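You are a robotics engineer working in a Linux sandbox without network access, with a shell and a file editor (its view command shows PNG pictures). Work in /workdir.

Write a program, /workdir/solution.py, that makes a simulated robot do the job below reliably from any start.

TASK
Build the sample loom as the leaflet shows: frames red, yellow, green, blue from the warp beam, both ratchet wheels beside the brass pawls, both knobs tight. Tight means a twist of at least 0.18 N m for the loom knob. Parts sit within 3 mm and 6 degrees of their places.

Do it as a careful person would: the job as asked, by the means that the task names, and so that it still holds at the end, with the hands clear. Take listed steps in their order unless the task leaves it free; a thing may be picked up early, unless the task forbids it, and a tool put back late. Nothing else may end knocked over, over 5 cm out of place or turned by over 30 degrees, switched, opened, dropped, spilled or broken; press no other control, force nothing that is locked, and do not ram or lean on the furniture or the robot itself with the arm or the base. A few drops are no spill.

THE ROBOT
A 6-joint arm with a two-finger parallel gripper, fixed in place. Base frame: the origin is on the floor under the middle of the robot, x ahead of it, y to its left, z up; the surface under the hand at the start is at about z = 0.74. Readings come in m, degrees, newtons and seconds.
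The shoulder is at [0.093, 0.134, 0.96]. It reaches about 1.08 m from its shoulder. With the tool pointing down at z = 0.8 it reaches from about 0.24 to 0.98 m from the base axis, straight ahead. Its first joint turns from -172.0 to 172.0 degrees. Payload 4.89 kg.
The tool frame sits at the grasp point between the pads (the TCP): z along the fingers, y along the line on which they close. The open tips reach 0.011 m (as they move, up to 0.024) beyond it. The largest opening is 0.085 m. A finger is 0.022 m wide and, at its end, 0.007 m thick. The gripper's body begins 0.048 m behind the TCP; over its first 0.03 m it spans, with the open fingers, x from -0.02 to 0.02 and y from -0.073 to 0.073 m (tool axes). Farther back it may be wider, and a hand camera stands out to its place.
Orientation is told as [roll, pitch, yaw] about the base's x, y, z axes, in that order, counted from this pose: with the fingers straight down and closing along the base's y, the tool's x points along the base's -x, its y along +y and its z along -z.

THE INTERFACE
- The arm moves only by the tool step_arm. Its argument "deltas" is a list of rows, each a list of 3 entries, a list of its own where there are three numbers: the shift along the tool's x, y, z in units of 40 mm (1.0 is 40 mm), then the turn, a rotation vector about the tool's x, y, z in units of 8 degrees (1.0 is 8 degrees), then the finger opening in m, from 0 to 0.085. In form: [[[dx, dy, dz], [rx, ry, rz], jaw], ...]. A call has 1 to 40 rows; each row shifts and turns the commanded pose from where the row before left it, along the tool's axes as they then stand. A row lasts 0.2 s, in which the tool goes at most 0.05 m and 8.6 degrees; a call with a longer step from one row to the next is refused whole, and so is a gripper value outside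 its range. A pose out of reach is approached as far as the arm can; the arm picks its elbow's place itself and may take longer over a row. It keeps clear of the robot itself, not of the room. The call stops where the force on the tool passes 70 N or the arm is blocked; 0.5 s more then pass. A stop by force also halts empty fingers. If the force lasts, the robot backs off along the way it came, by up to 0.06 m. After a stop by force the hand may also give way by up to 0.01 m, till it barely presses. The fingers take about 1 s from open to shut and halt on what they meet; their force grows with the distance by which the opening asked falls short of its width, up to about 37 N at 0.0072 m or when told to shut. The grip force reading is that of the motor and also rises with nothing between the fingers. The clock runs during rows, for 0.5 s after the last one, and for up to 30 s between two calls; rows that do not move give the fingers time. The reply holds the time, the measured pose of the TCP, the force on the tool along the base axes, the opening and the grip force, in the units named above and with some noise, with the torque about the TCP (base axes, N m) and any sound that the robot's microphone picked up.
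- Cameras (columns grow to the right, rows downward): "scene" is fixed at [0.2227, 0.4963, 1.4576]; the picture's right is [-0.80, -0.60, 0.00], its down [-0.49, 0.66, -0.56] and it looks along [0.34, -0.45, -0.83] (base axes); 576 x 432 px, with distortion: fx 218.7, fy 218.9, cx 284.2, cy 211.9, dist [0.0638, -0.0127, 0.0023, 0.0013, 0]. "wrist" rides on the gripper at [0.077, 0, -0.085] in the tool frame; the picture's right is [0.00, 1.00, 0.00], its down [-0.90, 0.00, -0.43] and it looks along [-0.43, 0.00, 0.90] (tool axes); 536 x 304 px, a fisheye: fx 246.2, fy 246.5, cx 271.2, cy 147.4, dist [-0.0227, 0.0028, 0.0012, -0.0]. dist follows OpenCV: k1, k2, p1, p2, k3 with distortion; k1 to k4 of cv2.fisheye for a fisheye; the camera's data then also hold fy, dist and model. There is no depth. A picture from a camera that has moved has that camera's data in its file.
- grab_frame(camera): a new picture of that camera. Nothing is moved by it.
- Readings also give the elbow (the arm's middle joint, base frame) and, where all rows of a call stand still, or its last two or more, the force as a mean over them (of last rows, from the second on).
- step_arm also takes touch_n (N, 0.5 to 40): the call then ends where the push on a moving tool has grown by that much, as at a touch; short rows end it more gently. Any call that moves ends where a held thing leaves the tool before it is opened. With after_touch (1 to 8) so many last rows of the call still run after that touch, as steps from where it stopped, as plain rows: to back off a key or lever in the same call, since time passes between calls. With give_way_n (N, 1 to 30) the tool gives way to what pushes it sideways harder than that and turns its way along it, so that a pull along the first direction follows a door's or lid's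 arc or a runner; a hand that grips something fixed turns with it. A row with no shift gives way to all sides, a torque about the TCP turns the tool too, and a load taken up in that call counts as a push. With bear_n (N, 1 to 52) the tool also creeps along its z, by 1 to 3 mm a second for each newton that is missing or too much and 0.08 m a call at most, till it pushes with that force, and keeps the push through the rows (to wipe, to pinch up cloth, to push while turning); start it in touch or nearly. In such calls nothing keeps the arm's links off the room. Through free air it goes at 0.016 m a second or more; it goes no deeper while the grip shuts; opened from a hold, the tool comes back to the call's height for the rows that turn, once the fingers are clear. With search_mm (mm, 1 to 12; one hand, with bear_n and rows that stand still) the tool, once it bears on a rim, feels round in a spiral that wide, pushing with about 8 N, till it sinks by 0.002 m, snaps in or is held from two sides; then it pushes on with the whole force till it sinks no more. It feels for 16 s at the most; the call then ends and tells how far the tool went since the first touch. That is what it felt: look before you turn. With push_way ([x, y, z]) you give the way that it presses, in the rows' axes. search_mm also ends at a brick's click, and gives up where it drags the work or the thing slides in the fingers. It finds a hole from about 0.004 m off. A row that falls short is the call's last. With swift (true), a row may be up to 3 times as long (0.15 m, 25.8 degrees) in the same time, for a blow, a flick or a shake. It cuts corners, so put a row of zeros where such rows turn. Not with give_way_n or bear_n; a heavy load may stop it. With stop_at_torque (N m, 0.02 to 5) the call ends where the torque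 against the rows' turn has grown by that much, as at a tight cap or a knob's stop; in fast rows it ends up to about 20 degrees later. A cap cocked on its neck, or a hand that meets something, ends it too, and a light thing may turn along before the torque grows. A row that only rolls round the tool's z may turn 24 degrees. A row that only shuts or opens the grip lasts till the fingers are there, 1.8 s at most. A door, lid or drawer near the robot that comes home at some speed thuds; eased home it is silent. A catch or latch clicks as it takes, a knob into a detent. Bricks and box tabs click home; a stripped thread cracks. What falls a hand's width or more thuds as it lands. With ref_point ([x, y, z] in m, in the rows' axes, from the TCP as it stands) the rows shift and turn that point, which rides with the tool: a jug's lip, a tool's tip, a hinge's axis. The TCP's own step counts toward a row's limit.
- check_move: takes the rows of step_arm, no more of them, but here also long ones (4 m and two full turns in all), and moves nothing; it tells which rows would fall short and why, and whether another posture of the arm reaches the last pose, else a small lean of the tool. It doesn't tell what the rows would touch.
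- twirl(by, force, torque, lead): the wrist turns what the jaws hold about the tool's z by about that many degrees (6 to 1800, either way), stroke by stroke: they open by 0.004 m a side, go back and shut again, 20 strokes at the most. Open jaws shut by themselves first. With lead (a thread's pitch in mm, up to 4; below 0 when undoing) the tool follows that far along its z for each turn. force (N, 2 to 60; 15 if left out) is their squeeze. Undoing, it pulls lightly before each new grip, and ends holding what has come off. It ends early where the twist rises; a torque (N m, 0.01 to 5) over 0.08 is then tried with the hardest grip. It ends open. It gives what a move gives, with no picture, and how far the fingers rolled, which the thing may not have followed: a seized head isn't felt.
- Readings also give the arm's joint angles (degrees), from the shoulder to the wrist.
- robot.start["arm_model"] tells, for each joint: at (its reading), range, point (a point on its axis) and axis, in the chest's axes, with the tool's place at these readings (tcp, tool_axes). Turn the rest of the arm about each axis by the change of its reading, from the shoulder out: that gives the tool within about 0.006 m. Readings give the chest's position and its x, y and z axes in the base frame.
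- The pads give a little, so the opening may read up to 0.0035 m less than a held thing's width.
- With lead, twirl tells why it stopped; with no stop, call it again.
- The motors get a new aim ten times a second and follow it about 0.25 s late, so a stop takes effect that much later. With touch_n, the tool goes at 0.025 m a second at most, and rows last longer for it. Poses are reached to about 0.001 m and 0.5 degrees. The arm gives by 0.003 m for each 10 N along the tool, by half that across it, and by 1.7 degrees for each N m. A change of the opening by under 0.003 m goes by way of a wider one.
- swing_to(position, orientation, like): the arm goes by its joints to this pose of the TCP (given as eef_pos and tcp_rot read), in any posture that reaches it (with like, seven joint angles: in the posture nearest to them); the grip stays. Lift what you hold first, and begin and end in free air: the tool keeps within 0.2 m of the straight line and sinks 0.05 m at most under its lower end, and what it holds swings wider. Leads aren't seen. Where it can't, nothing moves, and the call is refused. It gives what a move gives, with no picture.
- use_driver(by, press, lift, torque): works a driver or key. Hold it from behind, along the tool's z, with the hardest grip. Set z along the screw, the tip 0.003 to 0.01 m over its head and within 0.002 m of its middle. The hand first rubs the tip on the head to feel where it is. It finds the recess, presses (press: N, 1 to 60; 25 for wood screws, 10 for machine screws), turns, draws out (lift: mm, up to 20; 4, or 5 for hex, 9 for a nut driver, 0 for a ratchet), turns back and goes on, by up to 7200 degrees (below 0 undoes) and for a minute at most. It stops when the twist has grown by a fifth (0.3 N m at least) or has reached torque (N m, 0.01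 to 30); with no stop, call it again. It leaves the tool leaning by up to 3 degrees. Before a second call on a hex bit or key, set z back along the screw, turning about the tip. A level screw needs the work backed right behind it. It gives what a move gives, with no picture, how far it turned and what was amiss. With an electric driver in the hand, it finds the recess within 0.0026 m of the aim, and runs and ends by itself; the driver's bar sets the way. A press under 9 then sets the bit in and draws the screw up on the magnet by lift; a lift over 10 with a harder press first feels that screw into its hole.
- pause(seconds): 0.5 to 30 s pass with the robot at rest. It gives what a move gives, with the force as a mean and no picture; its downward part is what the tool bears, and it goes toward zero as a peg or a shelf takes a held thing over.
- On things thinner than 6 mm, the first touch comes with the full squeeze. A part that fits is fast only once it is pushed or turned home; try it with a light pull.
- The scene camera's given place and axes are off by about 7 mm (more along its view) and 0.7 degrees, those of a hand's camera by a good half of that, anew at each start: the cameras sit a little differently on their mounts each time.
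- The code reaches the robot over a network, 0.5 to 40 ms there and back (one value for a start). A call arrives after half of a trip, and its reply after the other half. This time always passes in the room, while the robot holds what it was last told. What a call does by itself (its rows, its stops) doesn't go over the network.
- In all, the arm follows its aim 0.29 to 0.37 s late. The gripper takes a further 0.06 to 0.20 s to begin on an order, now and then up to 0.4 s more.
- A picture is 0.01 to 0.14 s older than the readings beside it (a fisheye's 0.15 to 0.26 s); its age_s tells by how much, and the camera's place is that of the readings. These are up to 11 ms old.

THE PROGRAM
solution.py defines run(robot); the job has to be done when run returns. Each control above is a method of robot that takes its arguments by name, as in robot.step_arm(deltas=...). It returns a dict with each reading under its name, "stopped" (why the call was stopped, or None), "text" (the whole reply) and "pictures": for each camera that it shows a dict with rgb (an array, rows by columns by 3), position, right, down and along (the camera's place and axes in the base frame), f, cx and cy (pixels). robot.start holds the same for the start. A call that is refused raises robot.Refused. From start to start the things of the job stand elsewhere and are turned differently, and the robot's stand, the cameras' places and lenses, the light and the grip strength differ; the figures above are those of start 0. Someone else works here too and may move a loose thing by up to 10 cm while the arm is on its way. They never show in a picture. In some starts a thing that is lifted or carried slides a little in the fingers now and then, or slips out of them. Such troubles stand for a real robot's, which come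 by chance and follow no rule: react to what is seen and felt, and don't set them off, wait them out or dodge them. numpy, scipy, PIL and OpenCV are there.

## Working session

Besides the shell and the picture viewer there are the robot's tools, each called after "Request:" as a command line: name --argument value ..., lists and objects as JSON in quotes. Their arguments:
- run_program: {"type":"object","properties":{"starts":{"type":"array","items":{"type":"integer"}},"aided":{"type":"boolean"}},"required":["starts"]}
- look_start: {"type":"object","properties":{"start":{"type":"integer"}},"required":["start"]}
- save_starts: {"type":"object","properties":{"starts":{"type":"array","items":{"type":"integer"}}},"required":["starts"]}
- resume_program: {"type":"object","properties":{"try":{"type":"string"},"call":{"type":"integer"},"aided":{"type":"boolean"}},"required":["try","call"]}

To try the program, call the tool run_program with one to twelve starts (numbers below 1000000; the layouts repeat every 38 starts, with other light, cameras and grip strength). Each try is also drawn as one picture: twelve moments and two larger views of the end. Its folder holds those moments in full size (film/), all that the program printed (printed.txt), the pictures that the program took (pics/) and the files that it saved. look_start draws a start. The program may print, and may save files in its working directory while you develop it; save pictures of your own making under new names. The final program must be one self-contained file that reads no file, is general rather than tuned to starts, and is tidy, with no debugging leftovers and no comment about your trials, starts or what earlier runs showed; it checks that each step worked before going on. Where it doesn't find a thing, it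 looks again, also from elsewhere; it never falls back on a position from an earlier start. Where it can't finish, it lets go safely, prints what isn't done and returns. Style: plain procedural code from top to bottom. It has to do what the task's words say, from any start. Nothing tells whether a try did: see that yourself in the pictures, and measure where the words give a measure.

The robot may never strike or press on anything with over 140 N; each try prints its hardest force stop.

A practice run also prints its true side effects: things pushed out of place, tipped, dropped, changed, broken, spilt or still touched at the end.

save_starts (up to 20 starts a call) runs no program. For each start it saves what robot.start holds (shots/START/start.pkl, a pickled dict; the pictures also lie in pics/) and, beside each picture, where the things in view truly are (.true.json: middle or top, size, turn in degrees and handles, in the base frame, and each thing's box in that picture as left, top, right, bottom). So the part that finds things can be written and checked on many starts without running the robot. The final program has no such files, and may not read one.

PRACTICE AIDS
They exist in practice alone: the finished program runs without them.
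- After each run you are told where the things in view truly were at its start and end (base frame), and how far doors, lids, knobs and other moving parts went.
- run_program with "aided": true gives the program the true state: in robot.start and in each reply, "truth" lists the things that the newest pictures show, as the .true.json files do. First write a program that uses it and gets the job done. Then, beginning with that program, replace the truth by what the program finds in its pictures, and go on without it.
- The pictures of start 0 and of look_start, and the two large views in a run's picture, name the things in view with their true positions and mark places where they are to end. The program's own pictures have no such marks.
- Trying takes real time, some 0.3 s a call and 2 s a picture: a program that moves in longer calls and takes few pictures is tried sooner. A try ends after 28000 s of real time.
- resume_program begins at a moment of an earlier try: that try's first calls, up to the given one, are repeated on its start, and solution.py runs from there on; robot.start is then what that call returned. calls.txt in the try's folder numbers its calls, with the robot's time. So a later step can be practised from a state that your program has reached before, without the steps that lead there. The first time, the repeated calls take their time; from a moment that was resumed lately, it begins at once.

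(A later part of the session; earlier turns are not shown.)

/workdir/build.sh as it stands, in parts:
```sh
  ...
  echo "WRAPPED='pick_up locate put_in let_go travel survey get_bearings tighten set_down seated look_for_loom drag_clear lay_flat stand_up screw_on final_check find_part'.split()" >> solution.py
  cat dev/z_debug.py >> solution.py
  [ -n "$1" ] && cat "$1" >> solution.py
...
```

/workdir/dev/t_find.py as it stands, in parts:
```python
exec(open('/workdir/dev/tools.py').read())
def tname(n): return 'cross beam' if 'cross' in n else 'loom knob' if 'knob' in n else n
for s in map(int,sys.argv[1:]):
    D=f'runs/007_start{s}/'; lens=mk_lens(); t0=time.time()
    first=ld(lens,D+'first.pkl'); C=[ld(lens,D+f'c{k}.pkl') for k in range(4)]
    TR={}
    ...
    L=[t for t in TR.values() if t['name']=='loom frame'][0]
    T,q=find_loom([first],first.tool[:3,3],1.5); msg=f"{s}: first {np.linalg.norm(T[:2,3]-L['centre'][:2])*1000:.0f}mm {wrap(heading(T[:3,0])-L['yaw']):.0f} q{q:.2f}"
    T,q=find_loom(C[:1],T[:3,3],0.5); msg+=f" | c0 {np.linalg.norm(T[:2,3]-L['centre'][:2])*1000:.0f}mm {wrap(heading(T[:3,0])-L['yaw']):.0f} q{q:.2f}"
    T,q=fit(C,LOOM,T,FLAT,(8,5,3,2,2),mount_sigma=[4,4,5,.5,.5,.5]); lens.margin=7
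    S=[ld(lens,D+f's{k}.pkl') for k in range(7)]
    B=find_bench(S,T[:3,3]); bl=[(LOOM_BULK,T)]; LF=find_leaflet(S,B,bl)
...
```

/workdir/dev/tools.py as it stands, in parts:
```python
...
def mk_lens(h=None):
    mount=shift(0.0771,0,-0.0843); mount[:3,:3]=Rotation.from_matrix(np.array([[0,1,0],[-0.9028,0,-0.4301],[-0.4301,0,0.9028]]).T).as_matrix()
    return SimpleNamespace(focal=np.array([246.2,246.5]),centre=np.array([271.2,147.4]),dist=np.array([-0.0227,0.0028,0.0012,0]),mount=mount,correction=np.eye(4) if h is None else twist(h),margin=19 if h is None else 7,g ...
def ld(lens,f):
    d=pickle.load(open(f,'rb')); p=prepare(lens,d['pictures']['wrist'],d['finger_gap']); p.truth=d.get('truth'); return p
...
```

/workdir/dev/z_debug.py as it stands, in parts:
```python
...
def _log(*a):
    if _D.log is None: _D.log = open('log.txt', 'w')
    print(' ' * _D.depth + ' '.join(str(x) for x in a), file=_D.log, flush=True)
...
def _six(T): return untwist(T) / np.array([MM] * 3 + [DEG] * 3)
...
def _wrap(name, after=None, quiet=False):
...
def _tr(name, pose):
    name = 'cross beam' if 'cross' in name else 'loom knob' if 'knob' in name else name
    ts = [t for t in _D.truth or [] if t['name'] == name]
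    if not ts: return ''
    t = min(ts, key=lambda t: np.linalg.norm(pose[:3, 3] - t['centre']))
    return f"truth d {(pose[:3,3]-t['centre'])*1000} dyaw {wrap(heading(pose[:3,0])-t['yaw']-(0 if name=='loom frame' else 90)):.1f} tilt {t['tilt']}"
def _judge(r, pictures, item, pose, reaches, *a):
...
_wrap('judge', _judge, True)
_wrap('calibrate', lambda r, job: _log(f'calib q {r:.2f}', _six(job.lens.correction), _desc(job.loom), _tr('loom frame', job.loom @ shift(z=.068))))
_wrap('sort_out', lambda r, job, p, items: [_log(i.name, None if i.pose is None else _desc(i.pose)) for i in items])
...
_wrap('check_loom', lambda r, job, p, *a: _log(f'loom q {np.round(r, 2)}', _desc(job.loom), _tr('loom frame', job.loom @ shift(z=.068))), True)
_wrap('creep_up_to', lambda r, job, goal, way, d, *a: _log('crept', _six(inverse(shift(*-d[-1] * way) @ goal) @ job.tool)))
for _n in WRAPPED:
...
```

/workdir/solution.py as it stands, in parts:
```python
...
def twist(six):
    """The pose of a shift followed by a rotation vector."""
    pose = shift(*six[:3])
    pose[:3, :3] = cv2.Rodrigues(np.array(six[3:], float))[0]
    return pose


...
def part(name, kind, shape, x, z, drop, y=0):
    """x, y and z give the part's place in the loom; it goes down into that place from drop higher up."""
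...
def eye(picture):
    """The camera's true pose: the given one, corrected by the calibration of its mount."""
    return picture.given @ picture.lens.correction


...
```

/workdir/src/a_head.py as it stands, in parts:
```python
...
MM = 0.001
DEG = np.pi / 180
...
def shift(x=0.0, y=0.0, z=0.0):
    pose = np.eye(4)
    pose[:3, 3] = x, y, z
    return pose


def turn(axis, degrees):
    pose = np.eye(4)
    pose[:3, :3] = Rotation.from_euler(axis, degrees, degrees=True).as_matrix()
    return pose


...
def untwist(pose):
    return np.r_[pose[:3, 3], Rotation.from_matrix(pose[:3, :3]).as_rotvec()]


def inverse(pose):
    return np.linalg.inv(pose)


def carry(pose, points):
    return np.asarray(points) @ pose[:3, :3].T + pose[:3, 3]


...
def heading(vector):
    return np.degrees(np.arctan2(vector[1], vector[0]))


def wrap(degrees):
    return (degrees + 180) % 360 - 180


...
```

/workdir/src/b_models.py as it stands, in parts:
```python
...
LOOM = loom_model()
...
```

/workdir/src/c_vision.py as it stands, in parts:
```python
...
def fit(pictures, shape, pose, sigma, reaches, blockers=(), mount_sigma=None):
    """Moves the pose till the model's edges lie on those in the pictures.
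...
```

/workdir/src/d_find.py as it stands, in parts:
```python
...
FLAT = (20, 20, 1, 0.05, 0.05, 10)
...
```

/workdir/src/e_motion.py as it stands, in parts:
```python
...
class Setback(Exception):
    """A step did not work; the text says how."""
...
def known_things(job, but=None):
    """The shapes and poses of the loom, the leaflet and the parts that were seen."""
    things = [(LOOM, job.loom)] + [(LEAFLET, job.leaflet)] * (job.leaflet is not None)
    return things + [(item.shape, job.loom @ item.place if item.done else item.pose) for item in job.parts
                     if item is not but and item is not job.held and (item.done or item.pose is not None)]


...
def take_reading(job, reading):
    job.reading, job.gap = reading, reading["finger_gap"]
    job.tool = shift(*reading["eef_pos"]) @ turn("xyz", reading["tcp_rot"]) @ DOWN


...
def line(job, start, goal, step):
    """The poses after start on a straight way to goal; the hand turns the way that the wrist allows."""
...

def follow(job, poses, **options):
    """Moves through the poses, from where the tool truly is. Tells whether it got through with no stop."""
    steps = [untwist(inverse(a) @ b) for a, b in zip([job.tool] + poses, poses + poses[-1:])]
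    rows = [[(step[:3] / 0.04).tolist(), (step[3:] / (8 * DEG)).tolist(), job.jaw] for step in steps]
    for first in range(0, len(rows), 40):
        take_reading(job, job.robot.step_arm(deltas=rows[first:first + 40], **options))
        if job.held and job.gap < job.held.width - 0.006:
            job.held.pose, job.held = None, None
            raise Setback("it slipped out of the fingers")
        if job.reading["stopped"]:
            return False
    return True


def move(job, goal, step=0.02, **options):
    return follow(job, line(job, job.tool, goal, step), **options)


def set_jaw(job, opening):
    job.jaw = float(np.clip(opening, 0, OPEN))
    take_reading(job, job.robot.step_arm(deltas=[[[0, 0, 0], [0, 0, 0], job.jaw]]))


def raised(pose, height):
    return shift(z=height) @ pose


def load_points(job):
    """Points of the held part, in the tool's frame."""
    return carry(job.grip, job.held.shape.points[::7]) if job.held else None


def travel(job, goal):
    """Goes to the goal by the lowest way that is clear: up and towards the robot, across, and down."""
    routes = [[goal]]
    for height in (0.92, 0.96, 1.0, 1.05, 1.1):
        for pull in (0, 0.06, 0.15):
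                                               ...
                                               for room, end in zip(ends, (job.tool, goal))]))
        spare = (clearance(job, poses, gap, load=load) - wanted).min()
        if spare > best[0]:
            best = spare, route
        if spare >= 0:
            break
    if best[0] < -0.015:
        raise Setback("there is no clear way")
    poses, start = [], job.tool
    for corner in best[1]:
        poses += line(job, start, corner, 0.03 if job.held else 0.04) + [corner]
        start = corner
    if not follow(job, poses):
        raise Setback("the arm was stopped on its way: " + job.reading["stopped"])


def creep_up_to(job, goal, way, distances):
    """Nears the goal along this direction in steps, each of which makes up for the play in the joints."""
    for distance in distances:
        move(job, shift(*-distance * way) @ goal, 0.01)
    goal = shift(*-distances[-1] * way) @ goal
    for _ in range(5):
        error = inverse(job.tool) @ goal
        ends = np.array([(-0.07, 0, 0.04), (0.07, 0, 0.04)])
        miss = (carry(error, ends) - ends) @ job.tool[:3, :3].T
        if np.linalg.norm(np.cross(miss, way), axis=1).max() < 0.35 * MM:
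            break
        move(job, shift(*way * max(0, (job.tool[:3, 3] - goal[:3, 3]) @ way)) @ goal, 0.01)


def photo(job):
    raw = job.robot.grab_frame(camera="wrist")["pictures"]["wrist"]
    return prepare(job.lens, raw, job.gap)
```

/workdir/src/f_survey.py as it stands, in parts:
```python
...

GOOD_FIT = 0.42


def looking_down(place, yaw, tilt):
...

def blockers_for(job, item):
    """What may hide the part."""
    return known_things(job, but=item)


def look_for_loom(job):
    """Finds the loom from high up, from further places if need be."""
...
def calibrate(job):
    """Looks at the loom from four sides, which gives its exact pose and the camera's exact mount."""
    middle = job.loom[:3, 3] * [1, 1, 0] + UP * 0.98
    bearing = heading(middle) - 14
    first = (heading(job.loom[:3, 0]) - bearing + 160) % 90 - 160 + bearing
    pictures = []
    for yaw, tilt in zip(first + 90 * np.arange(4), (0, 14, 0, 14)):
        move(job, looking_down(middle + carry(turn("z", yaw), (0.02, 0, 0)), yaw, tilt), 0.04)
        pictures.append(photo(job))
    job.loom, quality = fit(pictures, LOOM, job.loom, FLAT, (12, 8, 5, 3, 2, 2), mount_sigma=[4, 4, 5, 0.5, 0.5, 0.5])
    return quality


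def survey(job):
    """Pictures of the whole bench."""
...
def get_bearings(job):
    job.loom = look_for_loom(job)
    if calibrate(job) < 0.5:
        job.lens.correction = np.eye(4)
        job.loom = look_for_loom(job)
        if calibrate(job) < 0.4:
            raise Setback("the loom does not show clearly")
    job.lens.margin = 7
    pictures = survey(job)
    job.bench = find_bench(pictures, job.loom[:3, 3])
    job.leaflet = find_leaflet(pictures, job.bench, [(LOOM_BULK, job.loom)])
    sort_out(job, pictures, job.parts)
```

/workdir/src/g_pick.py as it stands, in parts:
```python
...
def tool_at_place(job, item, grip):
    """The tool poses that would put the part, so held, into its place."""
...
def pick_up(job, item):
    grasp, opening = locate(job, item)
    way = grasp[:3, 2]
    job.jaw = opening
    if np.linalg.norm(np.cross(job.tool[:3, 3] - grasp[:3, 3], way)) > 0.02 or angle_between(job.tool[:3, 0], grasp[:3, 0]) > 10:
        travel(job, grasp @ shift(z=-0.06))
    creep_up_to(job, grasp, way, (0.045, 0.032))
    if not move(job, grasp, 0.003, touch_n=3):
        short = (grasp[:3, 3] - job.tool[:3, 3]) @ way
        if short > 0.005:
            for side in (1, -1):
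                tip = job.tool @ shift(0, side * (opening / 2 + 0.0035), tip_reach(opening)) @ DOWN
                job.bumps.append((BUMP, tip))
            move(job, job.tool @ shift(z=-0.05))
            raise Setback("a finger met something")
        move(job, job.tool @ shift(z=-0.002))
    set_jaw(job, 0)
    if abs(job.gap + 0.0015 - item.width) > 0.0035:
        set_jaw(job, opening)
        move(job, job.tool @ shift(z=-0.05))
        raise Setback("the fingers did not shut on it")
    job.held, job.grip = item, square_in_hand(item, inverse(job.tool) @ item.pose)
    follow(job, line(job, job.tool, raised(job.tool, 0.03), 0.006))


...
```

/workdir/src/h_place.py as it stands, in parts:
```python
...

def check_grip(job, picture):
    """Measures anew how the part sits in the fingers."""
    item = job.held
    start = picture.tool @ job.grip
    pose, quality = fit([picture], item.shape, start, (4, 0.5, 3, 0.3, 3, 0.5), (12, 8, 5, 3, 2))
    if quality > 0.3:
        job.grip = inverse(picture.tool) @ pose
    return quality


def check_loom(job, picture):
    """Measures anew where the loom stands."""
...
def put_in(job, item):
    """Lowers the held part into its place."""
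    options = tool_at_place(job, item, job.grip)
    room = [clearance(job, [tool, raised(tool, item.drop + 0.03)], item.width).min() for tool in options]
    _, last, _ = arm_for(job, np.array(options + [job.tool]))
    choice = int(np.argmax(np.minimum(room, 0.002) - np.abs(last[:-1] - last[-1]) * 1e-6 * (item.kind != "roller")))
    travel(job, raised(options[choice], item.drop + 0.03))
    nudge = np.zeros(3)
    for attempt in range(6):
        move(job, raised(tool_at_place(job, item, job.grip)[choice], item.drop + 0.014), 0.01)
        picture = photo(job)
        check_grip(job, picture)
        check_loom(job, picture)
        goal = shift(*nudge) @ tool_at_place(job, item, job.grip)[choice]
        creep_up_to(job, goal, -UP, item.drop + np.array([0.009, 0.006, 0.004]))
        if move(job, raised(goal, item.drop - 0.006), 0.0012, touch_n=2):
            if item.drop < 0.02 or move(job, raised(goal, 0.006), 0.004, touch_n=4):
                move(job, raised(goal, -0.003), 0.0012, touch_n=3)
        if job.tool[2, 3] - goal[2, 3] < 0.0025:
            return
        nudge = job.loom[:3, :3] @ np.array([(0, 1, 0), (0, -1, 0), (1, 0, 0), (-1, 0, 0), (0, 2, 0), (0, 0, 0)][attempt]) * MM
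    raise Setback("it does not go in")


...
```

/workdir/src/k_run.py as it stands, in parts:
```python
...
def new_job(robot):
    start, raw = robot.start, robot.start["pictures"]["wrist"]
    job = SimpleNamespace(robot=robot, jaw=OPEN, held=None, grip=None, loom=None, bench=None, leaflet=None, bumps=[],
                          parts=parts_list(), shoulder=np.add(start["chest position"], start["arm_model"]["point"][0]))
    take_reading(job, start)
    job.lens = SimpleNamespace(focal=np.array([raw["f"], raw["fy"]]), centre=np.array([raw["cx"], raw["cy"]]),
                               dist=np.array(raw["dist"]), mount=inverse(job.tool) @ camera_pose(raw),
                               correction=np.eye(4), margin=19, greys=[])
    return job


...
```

```bash
cd /workdir; cat > dev/t_cal.py <<'E'
exec(open('/workdir/dev/tools.py').read())
six=lambda T: untwist(T)/np.array([MM]*3+[DEG]*3)
for s in map(int,sys.argv[1:]):
    D=f'runs/007_start{s}/'; lens=mk_lens()
    first=ld(lens,D+'first.pkl'); C=[ld(lens,D+f'c{k}.pkl') for k in range(4)]
    L=[t for t in C[0].truth if t['name']=='loom frame'][0]
    T=shift(*L['centre'][:2],0.74)@turn('z',L['yaw'])
    def rep(tag,T,q): print(s,tag,f'q{q:.2f}',six(lens.correction),(carry(T,[0,0,.068])-L['centre'])*1000,f"{wrap(heading(T[:3,0])-L['yaw']):.2f}",flush=True)
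    T,q=fit(C,LOOM,T,FLAT,(12,8,5,3,2,2),mount_sigma=[4,4,5,.5,.5,.5]); lens.margin=7; rep('4 ',T,q)
    S=[ld(lens,D+f's{k}.pkl') for k in range(7)]
    T,q=fit(C+S,LOOM,T,FLAT,(3,2,2,2),mount_sigma=[4,4,5,.5,.5,.5]); rep('11',T,q)
    print('    single', [ (round(fit([p],LOOM,T,(3,3,3,.05,.05,1),(2,2))[1],2), np.round(six(inverse(T)@fit([p],LOOM,T,(3,3,3,.05,.05,1),(2,2))[0])[[0,1,2,5]],1).tolist()) for p in C])
E
OMP_NUM_THREADS=1 python3 dev/t_cal.py 0 4 5 10 11 > /tmp/o1 & OMP_NUM_THREADS=1 python3 dev/t_cal.py 12 13 14 16 19 > /tmp/o2; wait; cat /tmp/o1 /tmp/o2
```

```text
0 4  q0.77 [-1.96  0.56 -1.53  0.27 -0.08  0.54] [1.09 0.6  0.05] -0.10
0 11 q0.75 [-1.63  0.22 -1.38  0.2  -0.14  0.54] [ 1.06  0.58 -0.05] -0.08
    single [(0.8, [-0.0, 0.1, -0.0, 0.1]), (0.78, [0.1, 0.0, -0.1, -0.1]), (0.73, [-0.1, 0.3, -0.1, -0.1]), (0.78, [-0.1, -0.1, -0.1, -0.0])]
4 4  q0.76 [-0.86  3.22 -7.28 -0.2   0.01 -0.32] [ 2.02  1.13 -0.49] 0.06
4 11 q0.73 [-0.16  2.89 -7.12 -0.26 -0.17 -0.03] [ 2.02  1.14 -0.74] -0.24
    single [(0.77, [0.1, -0.1, 0.3, 0.0]), (0.74, [0.0, -0.0, 0.0, -0.0]), (0.73, [-0.1, -0.0, -0.3, -0.0]), (0.8, [-0.0, 0.2, 0.1, -0.0])]
5 4  q0.73 [-0.23 -1.04 -5.28 -0.73  0.3  -0.13] [-0.38  2.36 -1.26] -0.34
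5 11 q0.73 [-0.04 -1.04 -4.96 -0.71  0.25 -0.01] [-0.35  2.33 -1.63] -0.44
    single [(0.75, [-0.0, -0.1, -0.1, 0.1]), (0.76, [-0.0, 0.2, 0.1, -0.0]), (0.75, [-0.1, 0.1, 0.1, -0.1]), (0.69, [0.0, 0.3, -0.1, -0.0])]
10 4  q0.47 [ 2.29  0.52  4.6  -0.01  0.21 -0.3 ] [ 0.42 -1.3  -0.08] 0.31
10 11 q0.46 [ 2.66  0.83  4.57  0.05  0.13 -0.29] [ 0.42 -1.29 -0.21] 0.30
    single [(0.49, [-0.0, 0.1, 0.0, 0.0]), (0.45, [0.1, -0.1, 0.2, 0.0]), (0.51, [-0.1, -0.0, -0.0, -0.1]), (0.46, [0.0, -0.2, 0.4, -0.0])]
11 4  q0.72 [-1.32 -0.33 -3.02 -0.41  0.01  0.43] [-1.34  1.82 -0.15] 0.49
11 11 q0.72 [-1.09 -0.26 -3.06 -0.4  -0.04  0.52] [-1.33  1.78 -0.28] 0.38
    single [(0.77, [-0.0, 0.0, 0.2, 0.1]), (0.71, [0.0, 0.1, 0.3, -0.0]), (0.71, [-0.1, 0.1, 0.0, -0.0]), (0.68, [0.1, 0.1, 0.1, 0.0])]
12 4  q0.67 [ 3.   -4.48 -5.49 -0.06  0.17  0.35] [-0.26 -1.68 -0.5 ] 0.58
12 11 q0.63 [ 3.51 -4.54 -5.28 -0.06  0.05  0.42] [-0.25 -1.64 -0.71] 0.49
    single [(0.68, [0.1, 0.1, -0.3, 0.0]), (0.69, [0.1, -0.0, 0.1, 0.0]), (0.69, [0.1, 0.1, 0.2, -0.0]), (0.62, [-0.2, -0.1, -0.1, -0.0])]
13 4  q0.76 [ 1.   -0.   -2.2   0.37  0.02  0.06] [-2.13  0.36  0.09] -0.54
13 11 q0.76 [ 1.07 -0.18 -2.11  0.33  0.05 -0.16] [-2.17  0.3   0.13] -0.33
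    single [(0.74, [0.2, 0.2, -0.2, 0.1]), (0.81, [-0.0, -0.2, 0.0, -0.0]), (0.74, [-0.0, -0.1, -0.3, 0.0]), (0.75, [0.1, 0.1, -0.1, -0.0])]
14 4  q0.70 [-1.65  1.33 -5.31 -0.22  0.2  -0.04] [-1.21 -1.22 -0.15] 0.29
14 11 q0.69 [-1.83  1.17 -5.24 -0.26  0.25 -0.06] [-1.27 -1.2  -0.29] 0.33
    single [(0.73, [-0.1, -0.0, -0.1, 0.0]), (0.73, [-0.0, 0.1, 0.5, -0.0]), (0.67, [-0.1, -0.2, -0.0, -0.0]), (0.69, [0.2, 0.1, -0.0, -0.0])]
16 4  q0.70 [ 3.28  0.62 -5.31 -0.28  0.3  -0.17] [-1.16 -0.87 -0.6 ] 0.46
16 11 q0.72 [ 3.51  0.67 -5.05 -0.27  0.21  0.02] [-1.26 -0.5  -0.67] 0.24
    single [(0.76, [0.0, 0.2, -0.2, 0.1]), (0.64, [-0.1, 0.5, -0.3, 0.1]), (0.75, [0.2, 0.0, -0.5, -0.0]), (0.72, [-0.0, 0.0, -0.1, -0.1])]
19 4  q0.75 [ 3.18  1.04 -2.86 -0.02 -0.05 -0.03] [ 0.01 -2.24  0.48] -0.30
19 11 q0.74 [ 3.1   1.28 -2.85  0.02 -0.05  0.11] [ 0.01 -2.23  0.56] -0.42
    single [(0.77, [0.0, 0.0, 0.2, 0.0]), (0.76, [0.0, 0.0, -0.2, -0.0]), (0.77, [-0.1, -0.1, -0.1, -0.1]), (0.74, [-0.0, -0.1, -0.2, -0.0])]
```

```bash
cd /workdir; python3 - <<'E'
import re
p='src/e_motion.py'; s=open(p).read()
a=s.index('def follow('); b=s.index('def set_jaw(')
s=s[:a]+'''def follow(job, poses, **options):
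    """Moves through the poses and tells whether it got through with no stop.

    The joints stick a little, so the aim is drawn part of the way to where the tool truly is.
    """
    poses = poses + poses[-1:]
    for first in range(0, len(poses), 40):
        batch = poses[first:first + 40]
        steps = [untwist(inverse(a) @ b) for a, b in zip([job.aim] + batch, batch)]
        rows = [[(step[:3] / 0.04).tolist(), (step[3:] / (8 * DEG)).tolist(), job.jaw] for step in steps]
        take_reading(job, job.robot.step_arm(deltas=rows, **options))
        lag = untwist(inverse(batch[-1]) @ job.tool)
        job.aim = job.tool if job.reading["stopped"] else batch[-1] @ twist(lag * 0.25)
        if job.held and job.gap < job.held.width - 0.006:
            job.held.pose, job.held = None, None
            raise Setback("it slipped out of the fingers")
        if job.reading["stopped"]:
            return False
    return True


def move(job, goal, step=0.02, **options):
    return follow(job, line(job, job.aim, goal, step), **options)


def feel_towards(job, goal, step, force):
    """Goes to the goal unless it meets this force twice at one spot."""
    before = None
    while not move(job, goal, step, touch_n=force):
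        if before is not None and np.linalg.norm(job.tool[:3, 3] - before) < 1.2 * MM:
            return False
        before = job.tool[:3, 3]
    return True


'''+s[b:]
a=s.index('def creep_up_to('); b=s.index('def photo(')
s=s[:a]+'''def settle(job, goal, point, tolerance):
    """Goes to the goal, then shifts the hand till this point of the tool's frame is right across the fingers."""
    move(job, goal, 0.008)
    for _ in range(3):
        miss = carry(goal, point) - carry(job.tool, point)
        miss -= goal[:3, 2] * (miss @ goal[:3, 2])
        if np.linalg.norm(miss) < tolerance:
            break
        move(job, shift(*miss * 0.8) @ job.aim)


'''+s[b:]
s=s.replace("poses, start = [], job.tool\n","poses, start = [], job.aim\n")
open(p,'w').write(s)

p='src/g_pick.py'; s=open(p).read()
s=s.replace('''    creep_up_to(job, grasp, way, (0.045, 0.032))
    if not move(job, grasp, 0.003, touch_n=3):''','''    settle(job, grasp @ shift(z=-0.032), (0, 0, 0.02), 1.2 * MM)
    if not feel_towards(job, grasp, 0.003, 3.5):''')
s=s.replace("follow(job, line(job, job.tool, raised(job.tool, 0.03), 0.006))","move(job, raised(job.aim, 0.03), 0.006)")
open(p,'w').write(s)

p='src/h_place.py'; s=open(p).read()
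a=s.index('    nudge = np.zeros(3)'); 
s=s[:a]+'''    for nudge in NUDGES:
        move(job, raised(tool_at_place(job, item, job.grip)[choice], item.drop + 0.012), 0.01)
        picture = photo(job)
        check_grip(job, picture)
        check_loom(job, picture)
        goal = shift(*job.loom[:3, :2] @ nudge * MM) @ tool_at_place(job, item, job.grip)[choice]
        settle(job, raised(goal, item.drop + 0.003), carry(job.grip, (0, 0, -item.top)), 0.5 * MM)
        goal = shift(*(job.aim[:3, 3] - goal[:3, 3]) * [1, 1, 0]) @ goal
        if feel_towards(job, raised(goal, item.drop - 0.005), 0.0012, 3.5):
            if item.drop < 0.02 or feel_towards(job, raised(goal, 0.006), 0.004, 9):
                feel_towards(job, raised(goal, -0.003), 0.0012, 5)
        if job.tool[2, 3] - goal[2, 3] < 0.0025:
            return
    raise Setback("it does not go in")


def let_go(job, item):
    set_jaw(job, item.width + (0.0045 if item.kind == "frame" else 0.01))
    job.held = None
    item.pose = job.tool @ job.grip
    back = job.aim @ shift(z=-0.025)
    follow(job, line(job, job.aim, back, 0.006) + line(job, back, raised(back, 0.04), 0.02))


'''
s=s.replace('''def check_grip''','''NUDGES = np.array([(0, 0), (0, 0), (0, 0.8), (0, -0.8), (0.8, 0), (-0.8, 0), (0, 1.6), (0, -1.6)])


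def check_grip''',1)
open(p,'w').write(s)

p='src/k_run.py'; s=open(p).read()
s=s.replace("    take_reading(job, start)\n","    take_reading(job, start)\n    job.aim = job.tool\n")
open(p,'w').write(s)

p='src/f_survey.py'; s=open(p).read()
s=s.replace('''    job.loom, quality = fit(pictures, LOOM, job.loom, FLAT, (12, 8, 5, 3, 2, 2), mount_sigma=[4, 4, 5, 0.5, 0.5, 0.5])
    return quality''','''    job.loom, quality = fit(pictures, LOOM, job.loom, FLAT, (12, 8, 5, 3, 2, 2), mount_sigma=MOUNT_SIGMA)
    return pictures if quality > 0.35 else None''')
s=s.replace('''    job.loom = look_for_loom(job)
    if calibrate(job) < 0.5:
        job.lens.correction = np.eye(4)
        job.loom = look_for_loom(job)
        if calibrate(job) < 0.4:
            raise Setback("the loom does not show clearly")
    job.lens.margin = 7
    pictures = survey(job)
''','''    for _ in range(3):
        job.lens.correction = np.eye(4)
        job.loom = look_for_loom(job)
        close = calibrate(job)
        if close:
            break
    else:
        raise Setback("the loom does not show clearly")
    job.lens.margin = 7
    pictures = survey(job)
    job.loom, _ = fit(close + pictures, LOOM, job.loom, FLAT, (3, 2, 2), mount_sigma=MOUNT_SIGMA)
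''')
s=s.replace("GOOD_FIT = 0.42\n","GOOD_FIT = 0.42\nMOUNT_SIGMA = (4, 4, 5, 0.5, 0.5, 0.5)\n")
s=s.replace('''def blockers_for(job, item):
    """What may hide the part."""
    return known_things(job, but=item)


''','')
open(p,'w').write(s)

p='dev/z_debug.py'; s=open(p).read()
s=s.replace("_log(f'calib q {r:.2f}',","_log('calib',")
s=s.replace("""_wrap('creep_up_to', lambda r, job, goal, way, d, *a: _log('crept', _six(inverse(shift(*-d[-1] * way) @ goal) @ job.tool)))""",
"""_wrap('settle', lambda r, job, goal, pt, *a: _log('settled', _six(inverse(goal @ shift(*pt)) @ job.tool @ shift(*pt))), True)""")
open(p,'w').write(s)
E
sed -i 's/ find_part.\.split/'"'"'.split/' build.sh; ./build.sh; grep WRAPPED= solution.py; python3 - <<'E'
import pickle
E
grep -m2 -A3 'stopped' runs/008_start1/calls.txt | cut -c1-600 | head; head -c 600 runs/008_start1/calls.txt
```

```text
1177 solution.py
WRAPPED='pick_up locate put_in let_go travel survey get_bearings tighten set_down seated look_for_loom drag_clear lay_flat stand_up screw_on final_check'.split()
1 3.1 s step_arm
2 3.2 s grab_frame
3 10.8 s step_arm
4 10.8 s grab_frame
5 14.3 s step_arm
6 14.4 s grab_frame
7 17.9 s step_arm
8 17.9 s grab_frame
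9 26.1 s step_arm
10 26.1 s grab_frame
11 34.6 s step_arm
12 34.6 s grab_frame
13 36.7 s step_arm
14 36.8 s grab_frame
15 39.1 s step_arm
16 39.1 s grab_frame
17 41.0 s step_arm
18 41.1 s grab_frame
19 43.0 s step_arm
20 43.1 s grab_frame
21 45.4 s step_arm
22 45.4 s grab_frame
23 47.7 s step_arm
24 47.8 s grab_frame
25 79.9 s step_arm
26 79.9 s grab_frame
27 81.7 s step_arm
28 81.7 s grab_frame
29 84.0 s step_arm
30 85.3 s step_arm
31 86.4 s ste
```

Request:
run_program --starts '[1,7,3,8]' --aided true

```text
start 1: the program ran to its end; ended at 423 s after 205 calls; force stops 0; side effects: none; picture: runs/010_start1/film.png
truly, at the start (base frame, m): loom frame middle [0.591, -0.416, 0.808], turned -32.0 degrees; red heddle frame middle [0.813, -0.294, 0.793], turned -135.0 degrees; yellow heddle frame middle [0.906, -0.2, 0.793], turned -135.0 degrees; green heddle frame middle [0.782, -0.325, 0.793], turned -135.0 degrees; blue heddle frame middle [0.875, -0.231, 0.793], turned -135.0 degrees; reed middle [0.844, -0.263, 0.785], turned -135.0 degrees; warp beam middle [0.429, -0.615, 0.773], turned -135.0 degrees; take-up roller middle [0.379, -0.665, 0.773], turned -135.0 degrees; cross beam middle [0.759, -0.178, 0.758], turned -45.0 degrees; cross beam middle [0.716, -0.136, 0.758], turned -45.0 degrees; reed rail middle [0.285, -0.463, 0.748], turned 129.0 degrees; castle board middle [0.209, -0.829, 0.746], turned 16.0 degrees; loom knob middle [0.301, -0.525, 0.758], turned -99.0 degrees; loom knob middle [0.156, -0.652, 0.758], turned -20.0 degrees; beam board middle [0.329, -0.654, 0.76], turned -135.0 degrees
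truly, at the end (base frame, m): loom frame middle [0.591, -0.416, 0.808], turned -32.0 degrees; red heddle frame middle [0.553, -0.391, 0.812], turned 148.0 degrees; yellow heddle frame middle [0.571, -0.401, 0.812], turned 148.0 degrees; green heddle frame middle [0.587, -0.412, 0.812], turned 148.0 degrees; blue heddle frame middle [0.605, -0.423, 0.812], turned 148.0 degrees; reed middle [0.646, -0.447, 0.804], turned 148.0 degrees; warp beam middle [0.505, -0.365, 0.785], turned -31.0 degrees; take-up roller middle [0.679, -0.469, 0.785], turned -32.0 degrees; cross beam middle [0.763, -0.209, 0.758], turned -44.0 degrees; cross beam middle [0.716, -0.136, 0.758], turned -45.0 degrees; reed rail middle [0.645, -0.448, 0.846], turned 148.0 degrees; castle board middle [0.209, -0.829, 0.746], turned 16.0 degrees; loom knob middle [0.301, -0.524, 0.758], turned -99.0 degrees; loom knob middle [0.155, -0.652, 0.758], turned -20.0 degrees; shaft board middle [0.794, -0.214, 0.756], turned -135.0 degrees
back cross beam: a finger met something
back cross beam: there is no room to take it
back cross beam: there is no room to take it

start 7: the program ran to its end; ended at 487 s after 243 calls; force stops 0; side effects: none; picture: runs/010_start7/film.png
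truly, at the start (base frame, m): loom frame middle [0.57, -0.456, 0.808], turned -19.0 degrees; red heddle frame middle [0.764, -0.317, 0.793], turned -135.0 degrees; yellow heddle frame middle [0.858, -0.224, 0.793], turned -135.0 degrees; green heddle frame middle [0.733, -0.349, 0.793], turned -135.0 degrees; blue heddle frame middle [0.827, -0.255, 0.793], turned -135.0 degrees; reed middle [0.795, -0.286, 0.785], turned -135.0 degrees; warp beam middle [0.423, -0.646, 0.773], turned -134.0 degrees; take-up roller middle [0.188, -0.766, 0.761], turned -13.0 degrees; cross beam middle [0.711, -0.202, 0.758], turned -45.0 degrees; cross beam middle [0.668, -0.159, 0.758], turned -45.0 degrees; reed rail middle [0.274, -0.655, 0.757], turned 56.0 degrees; castle board middle [0.289, -0.789, 0.755], turned -134.0 degrees; loom knob middle [0.201, -0.535, 0.749], turned -171.0 degrees; loom knob middle [0.111, -0.621, 0.749], turned 160.0 degrees; beam board middle [0.324, -0.687, 0.76], turned -134.0 degrees
truly, at the end (base frame, m): loom frame middle [0.569, -0.455, 0.808], turned -19.0 degrees; red heddle frame middle [0.527, -0.439, 0.812], turned 161.0 degrees; yellow heddle frame middle [0.546, -0.446, 0.812], turned 161.0 degrees; blue heddle frame middle [0.583, -0.459, 0.812], turned 161.0 degrees; reed middle [0.629, -0.474, 0.804], turned 161.0 degrees; warp beam middle [0.475, -0.423, 0.785], turned -19.0 degrees; take-up roller middle [0.666, -0.489, 0.785], turned -19.0 degrees; cross beam middle [0.437, -0.407, 0.831], turned -19.0 degrees; cross beam middle [0.702, -0.499, 0.831], turned -19.0 degrees; reed rail middle [0.628, -0.474, 0.846], turned 161.0 degrees; castle board middle [0.555, -0.449, 0.864], turned -19.0 degrees; loom knob middle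 [0.201, -0.535, 0.749], turned -171.0 degrees; loom knob middle [0.111, -0.621, 0.749], turned 160.0 degrees; shaft board middle [0.746, -0.237, 0.756], turned -135.0 degrees; loom leaflet middle [0.767, -0.737, 0.873], turned -130.0 degrees; beam board middle [0.324, -0.687, 0.76], turned -134.0 degrees

start 3: the program ran to its end; ended at 519 s after 267 calls; force stops 0; side effects: none; picture: runs/010_start3/film.png
truly, at the start (base frame, m): loom frame middle [0.548, -0.308, 0.808], turned -34.0 degrees; red heddle frame middle [0.8, -0.141, 0.793], turned -135.0 degrees; yellow heddle frame middle [0.893, -0.047, 0.793], turned -135.0 degrees; green heddle frame middle [0.769, -0.172, 0.793], turned -135.0 degrees; blue heddle frame middle [0.862, -0.078, 0.793], turned -135.0 degrees; reed middle [0.831, -0.11, 0.785], turned -135.0 degrees; warp beam middle [0.449, -0.475, 0.773], turned -138.0 degrees; take-up roller middle [0.202, -0.62, 0.758], turned 172.0 degrees; cross beam middle [0.746, -0.025, 0.758], turned -45.0 degrees; cross beam middle [0.66, 0.072, 0.749], turned -39.0 degrees; reed rail middle [0.355, -0.562, 0.757], turned -138.0 degrees; castle board middle [0.305, -0.607, 0.755], turned -138.0 degrees; loom knob middle [0.267, -0.4, 0.758], turned 121.0 degrees; loom knob middle [0.117, -0.535, 0.749], turned 55.0 degrees; shaft board middle [0.781, -0.06, 0.756], turned -135.0 degrees
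truly, at the end (base frame, m): loom frame middle [0.547, -0.307, 0.808], turned -34.0 degrees; red heddle frame middle [0.511, -0.28, 0.812], turned 146.0 degrees; yellow heddle frame middle [0.528, -0.29, 0.812], turned 146.0 degrees; blue heddle frame middle [0.56, -0.314, 0.812], turned 146.0 degrees; reed middle [0.601, -0.341, 0.804], turned 146.0 degrees; warp beam middle [0.465, -0.251, 0.785], turned -34.0 degrees; take-up roller middle [0.633, -0.365, 0.785], turned -34.0 degrees; cross beam middle [0.433, -0.226, 0.831], turned -34.0 degrees; cross beam middle [0.665, -0.384, 0.831], turned -34.0 degrees; reed rail middle [0.6, -0.341, 0.846], turned -34.0 degrees; castle board middle [0.535, -0.296, 0.864], turned -34.0 degrees; loom knob middle [0.267, -0.4, 0.758], turned 121.0 degrees; loom knob middle [0.117, -0.535, 0.749], turned 55.0 degrees; beam board middle [0.347, -0.509, 0.76], turned -138.0 degrees; loom leaflet middle [0.811, -0.537, 0.873], turned -134.0 degrees; shaft board middle [0.781, -0.06, 0.756], turned -135.0 degrees
reed rail: it slipped out of the fingers

start 8: the program ran to its end; ended at 561 s after 318 calls; force stops 0; side effects: loom top is still touched; picture: runs/010_start8/film.png
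truly, at the start (base frame, m): loom frame middle [0.573, -0.452, 0.808], turned -123.0 degrees; red heddle frame middle [0.793, -0.279, 0.793], turned -141.0 degrees; yellow heddle frame middle [0.896, -0.196, 0.793], turned -141.0 degrees; green heddle frame middle [0.759, -0.307, 0.793], turned -141.0 degrees; blue heddle frame middle [0.861, -0.224, 0.793], turned -141.0 degrees; reed middle [0.827, -0.252, 0.785], turned -141.0 degrees; warp beam middle [0.437, -0.629, 0.773], turned -133.0 degrees; take-up roller middle [0.389, -0.68, 0.773], turned -133.0 degrees; cross beam middle [0.752, -0.158, 0.758], turned -51.0 degrees; cross beam middle [0.733, -0.097, 0.758], turned -47.0 degrees; reed rail middle [0.403, -0.784, 0.757], turned -142.0 degrees; castle board middle [0.201, -0.763, 0.753], turned -44.0 degrees; loom knob middle [0.231, -0.523, 0.749], turned -127.0 degrees; loom knob middle [0.202, -0.599, 0.758], turned -99.0 degrees; shaft board middle [0.783, -0.197, 0.756], turned -141.0 degrees
truly, at the end (base frame, m): loom frame middle [0.573, -0.452, 0.808], turned -123.0 degrees; green heddle frame middle [0.577, -0.449, 0.812], turned -123.0 degrees; blue heddle frame middle [0.567, -0.466, 0.812], turned -123.0 degrees; reed middle [0.541, -0.507, 0.804], turned -123.0 degrees; warp beam middle [0.627, -0.369, 0.785], turned -123.0 degrees; take-up roller middle [0.517, -0.539, 0.785], turned -123.0 degrees; cross beam middle [0.651, -0.336, 0.831], turned -123.0 degrees; cross beam middle [0.498, -0.57, 0.831], turned -123.0 degrees; reed rail middle [0.542, -0.506, 0.846], turned -123.0 degrees; castle board middle [0.582, -0.44, 0.882], turned 57.0 degrees; loom knob middle [0.231, -0.523, 0.749], turned -127.0 degrees; loom knob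 middle [0.199, -0.602, 0.758], turned -99.0 degrees; loom leaflet middle [0.779, -0.659, 0.873], turned -135.0 degrees; shaft board middle [0.783, -0.199, 0.756], turned -141.0 degrees; beam board middle [0.335, -0.674, 0.76], turned -134.0 degrees
front cross beam: the fingers did not shut on it
castle board: it does not go in
```

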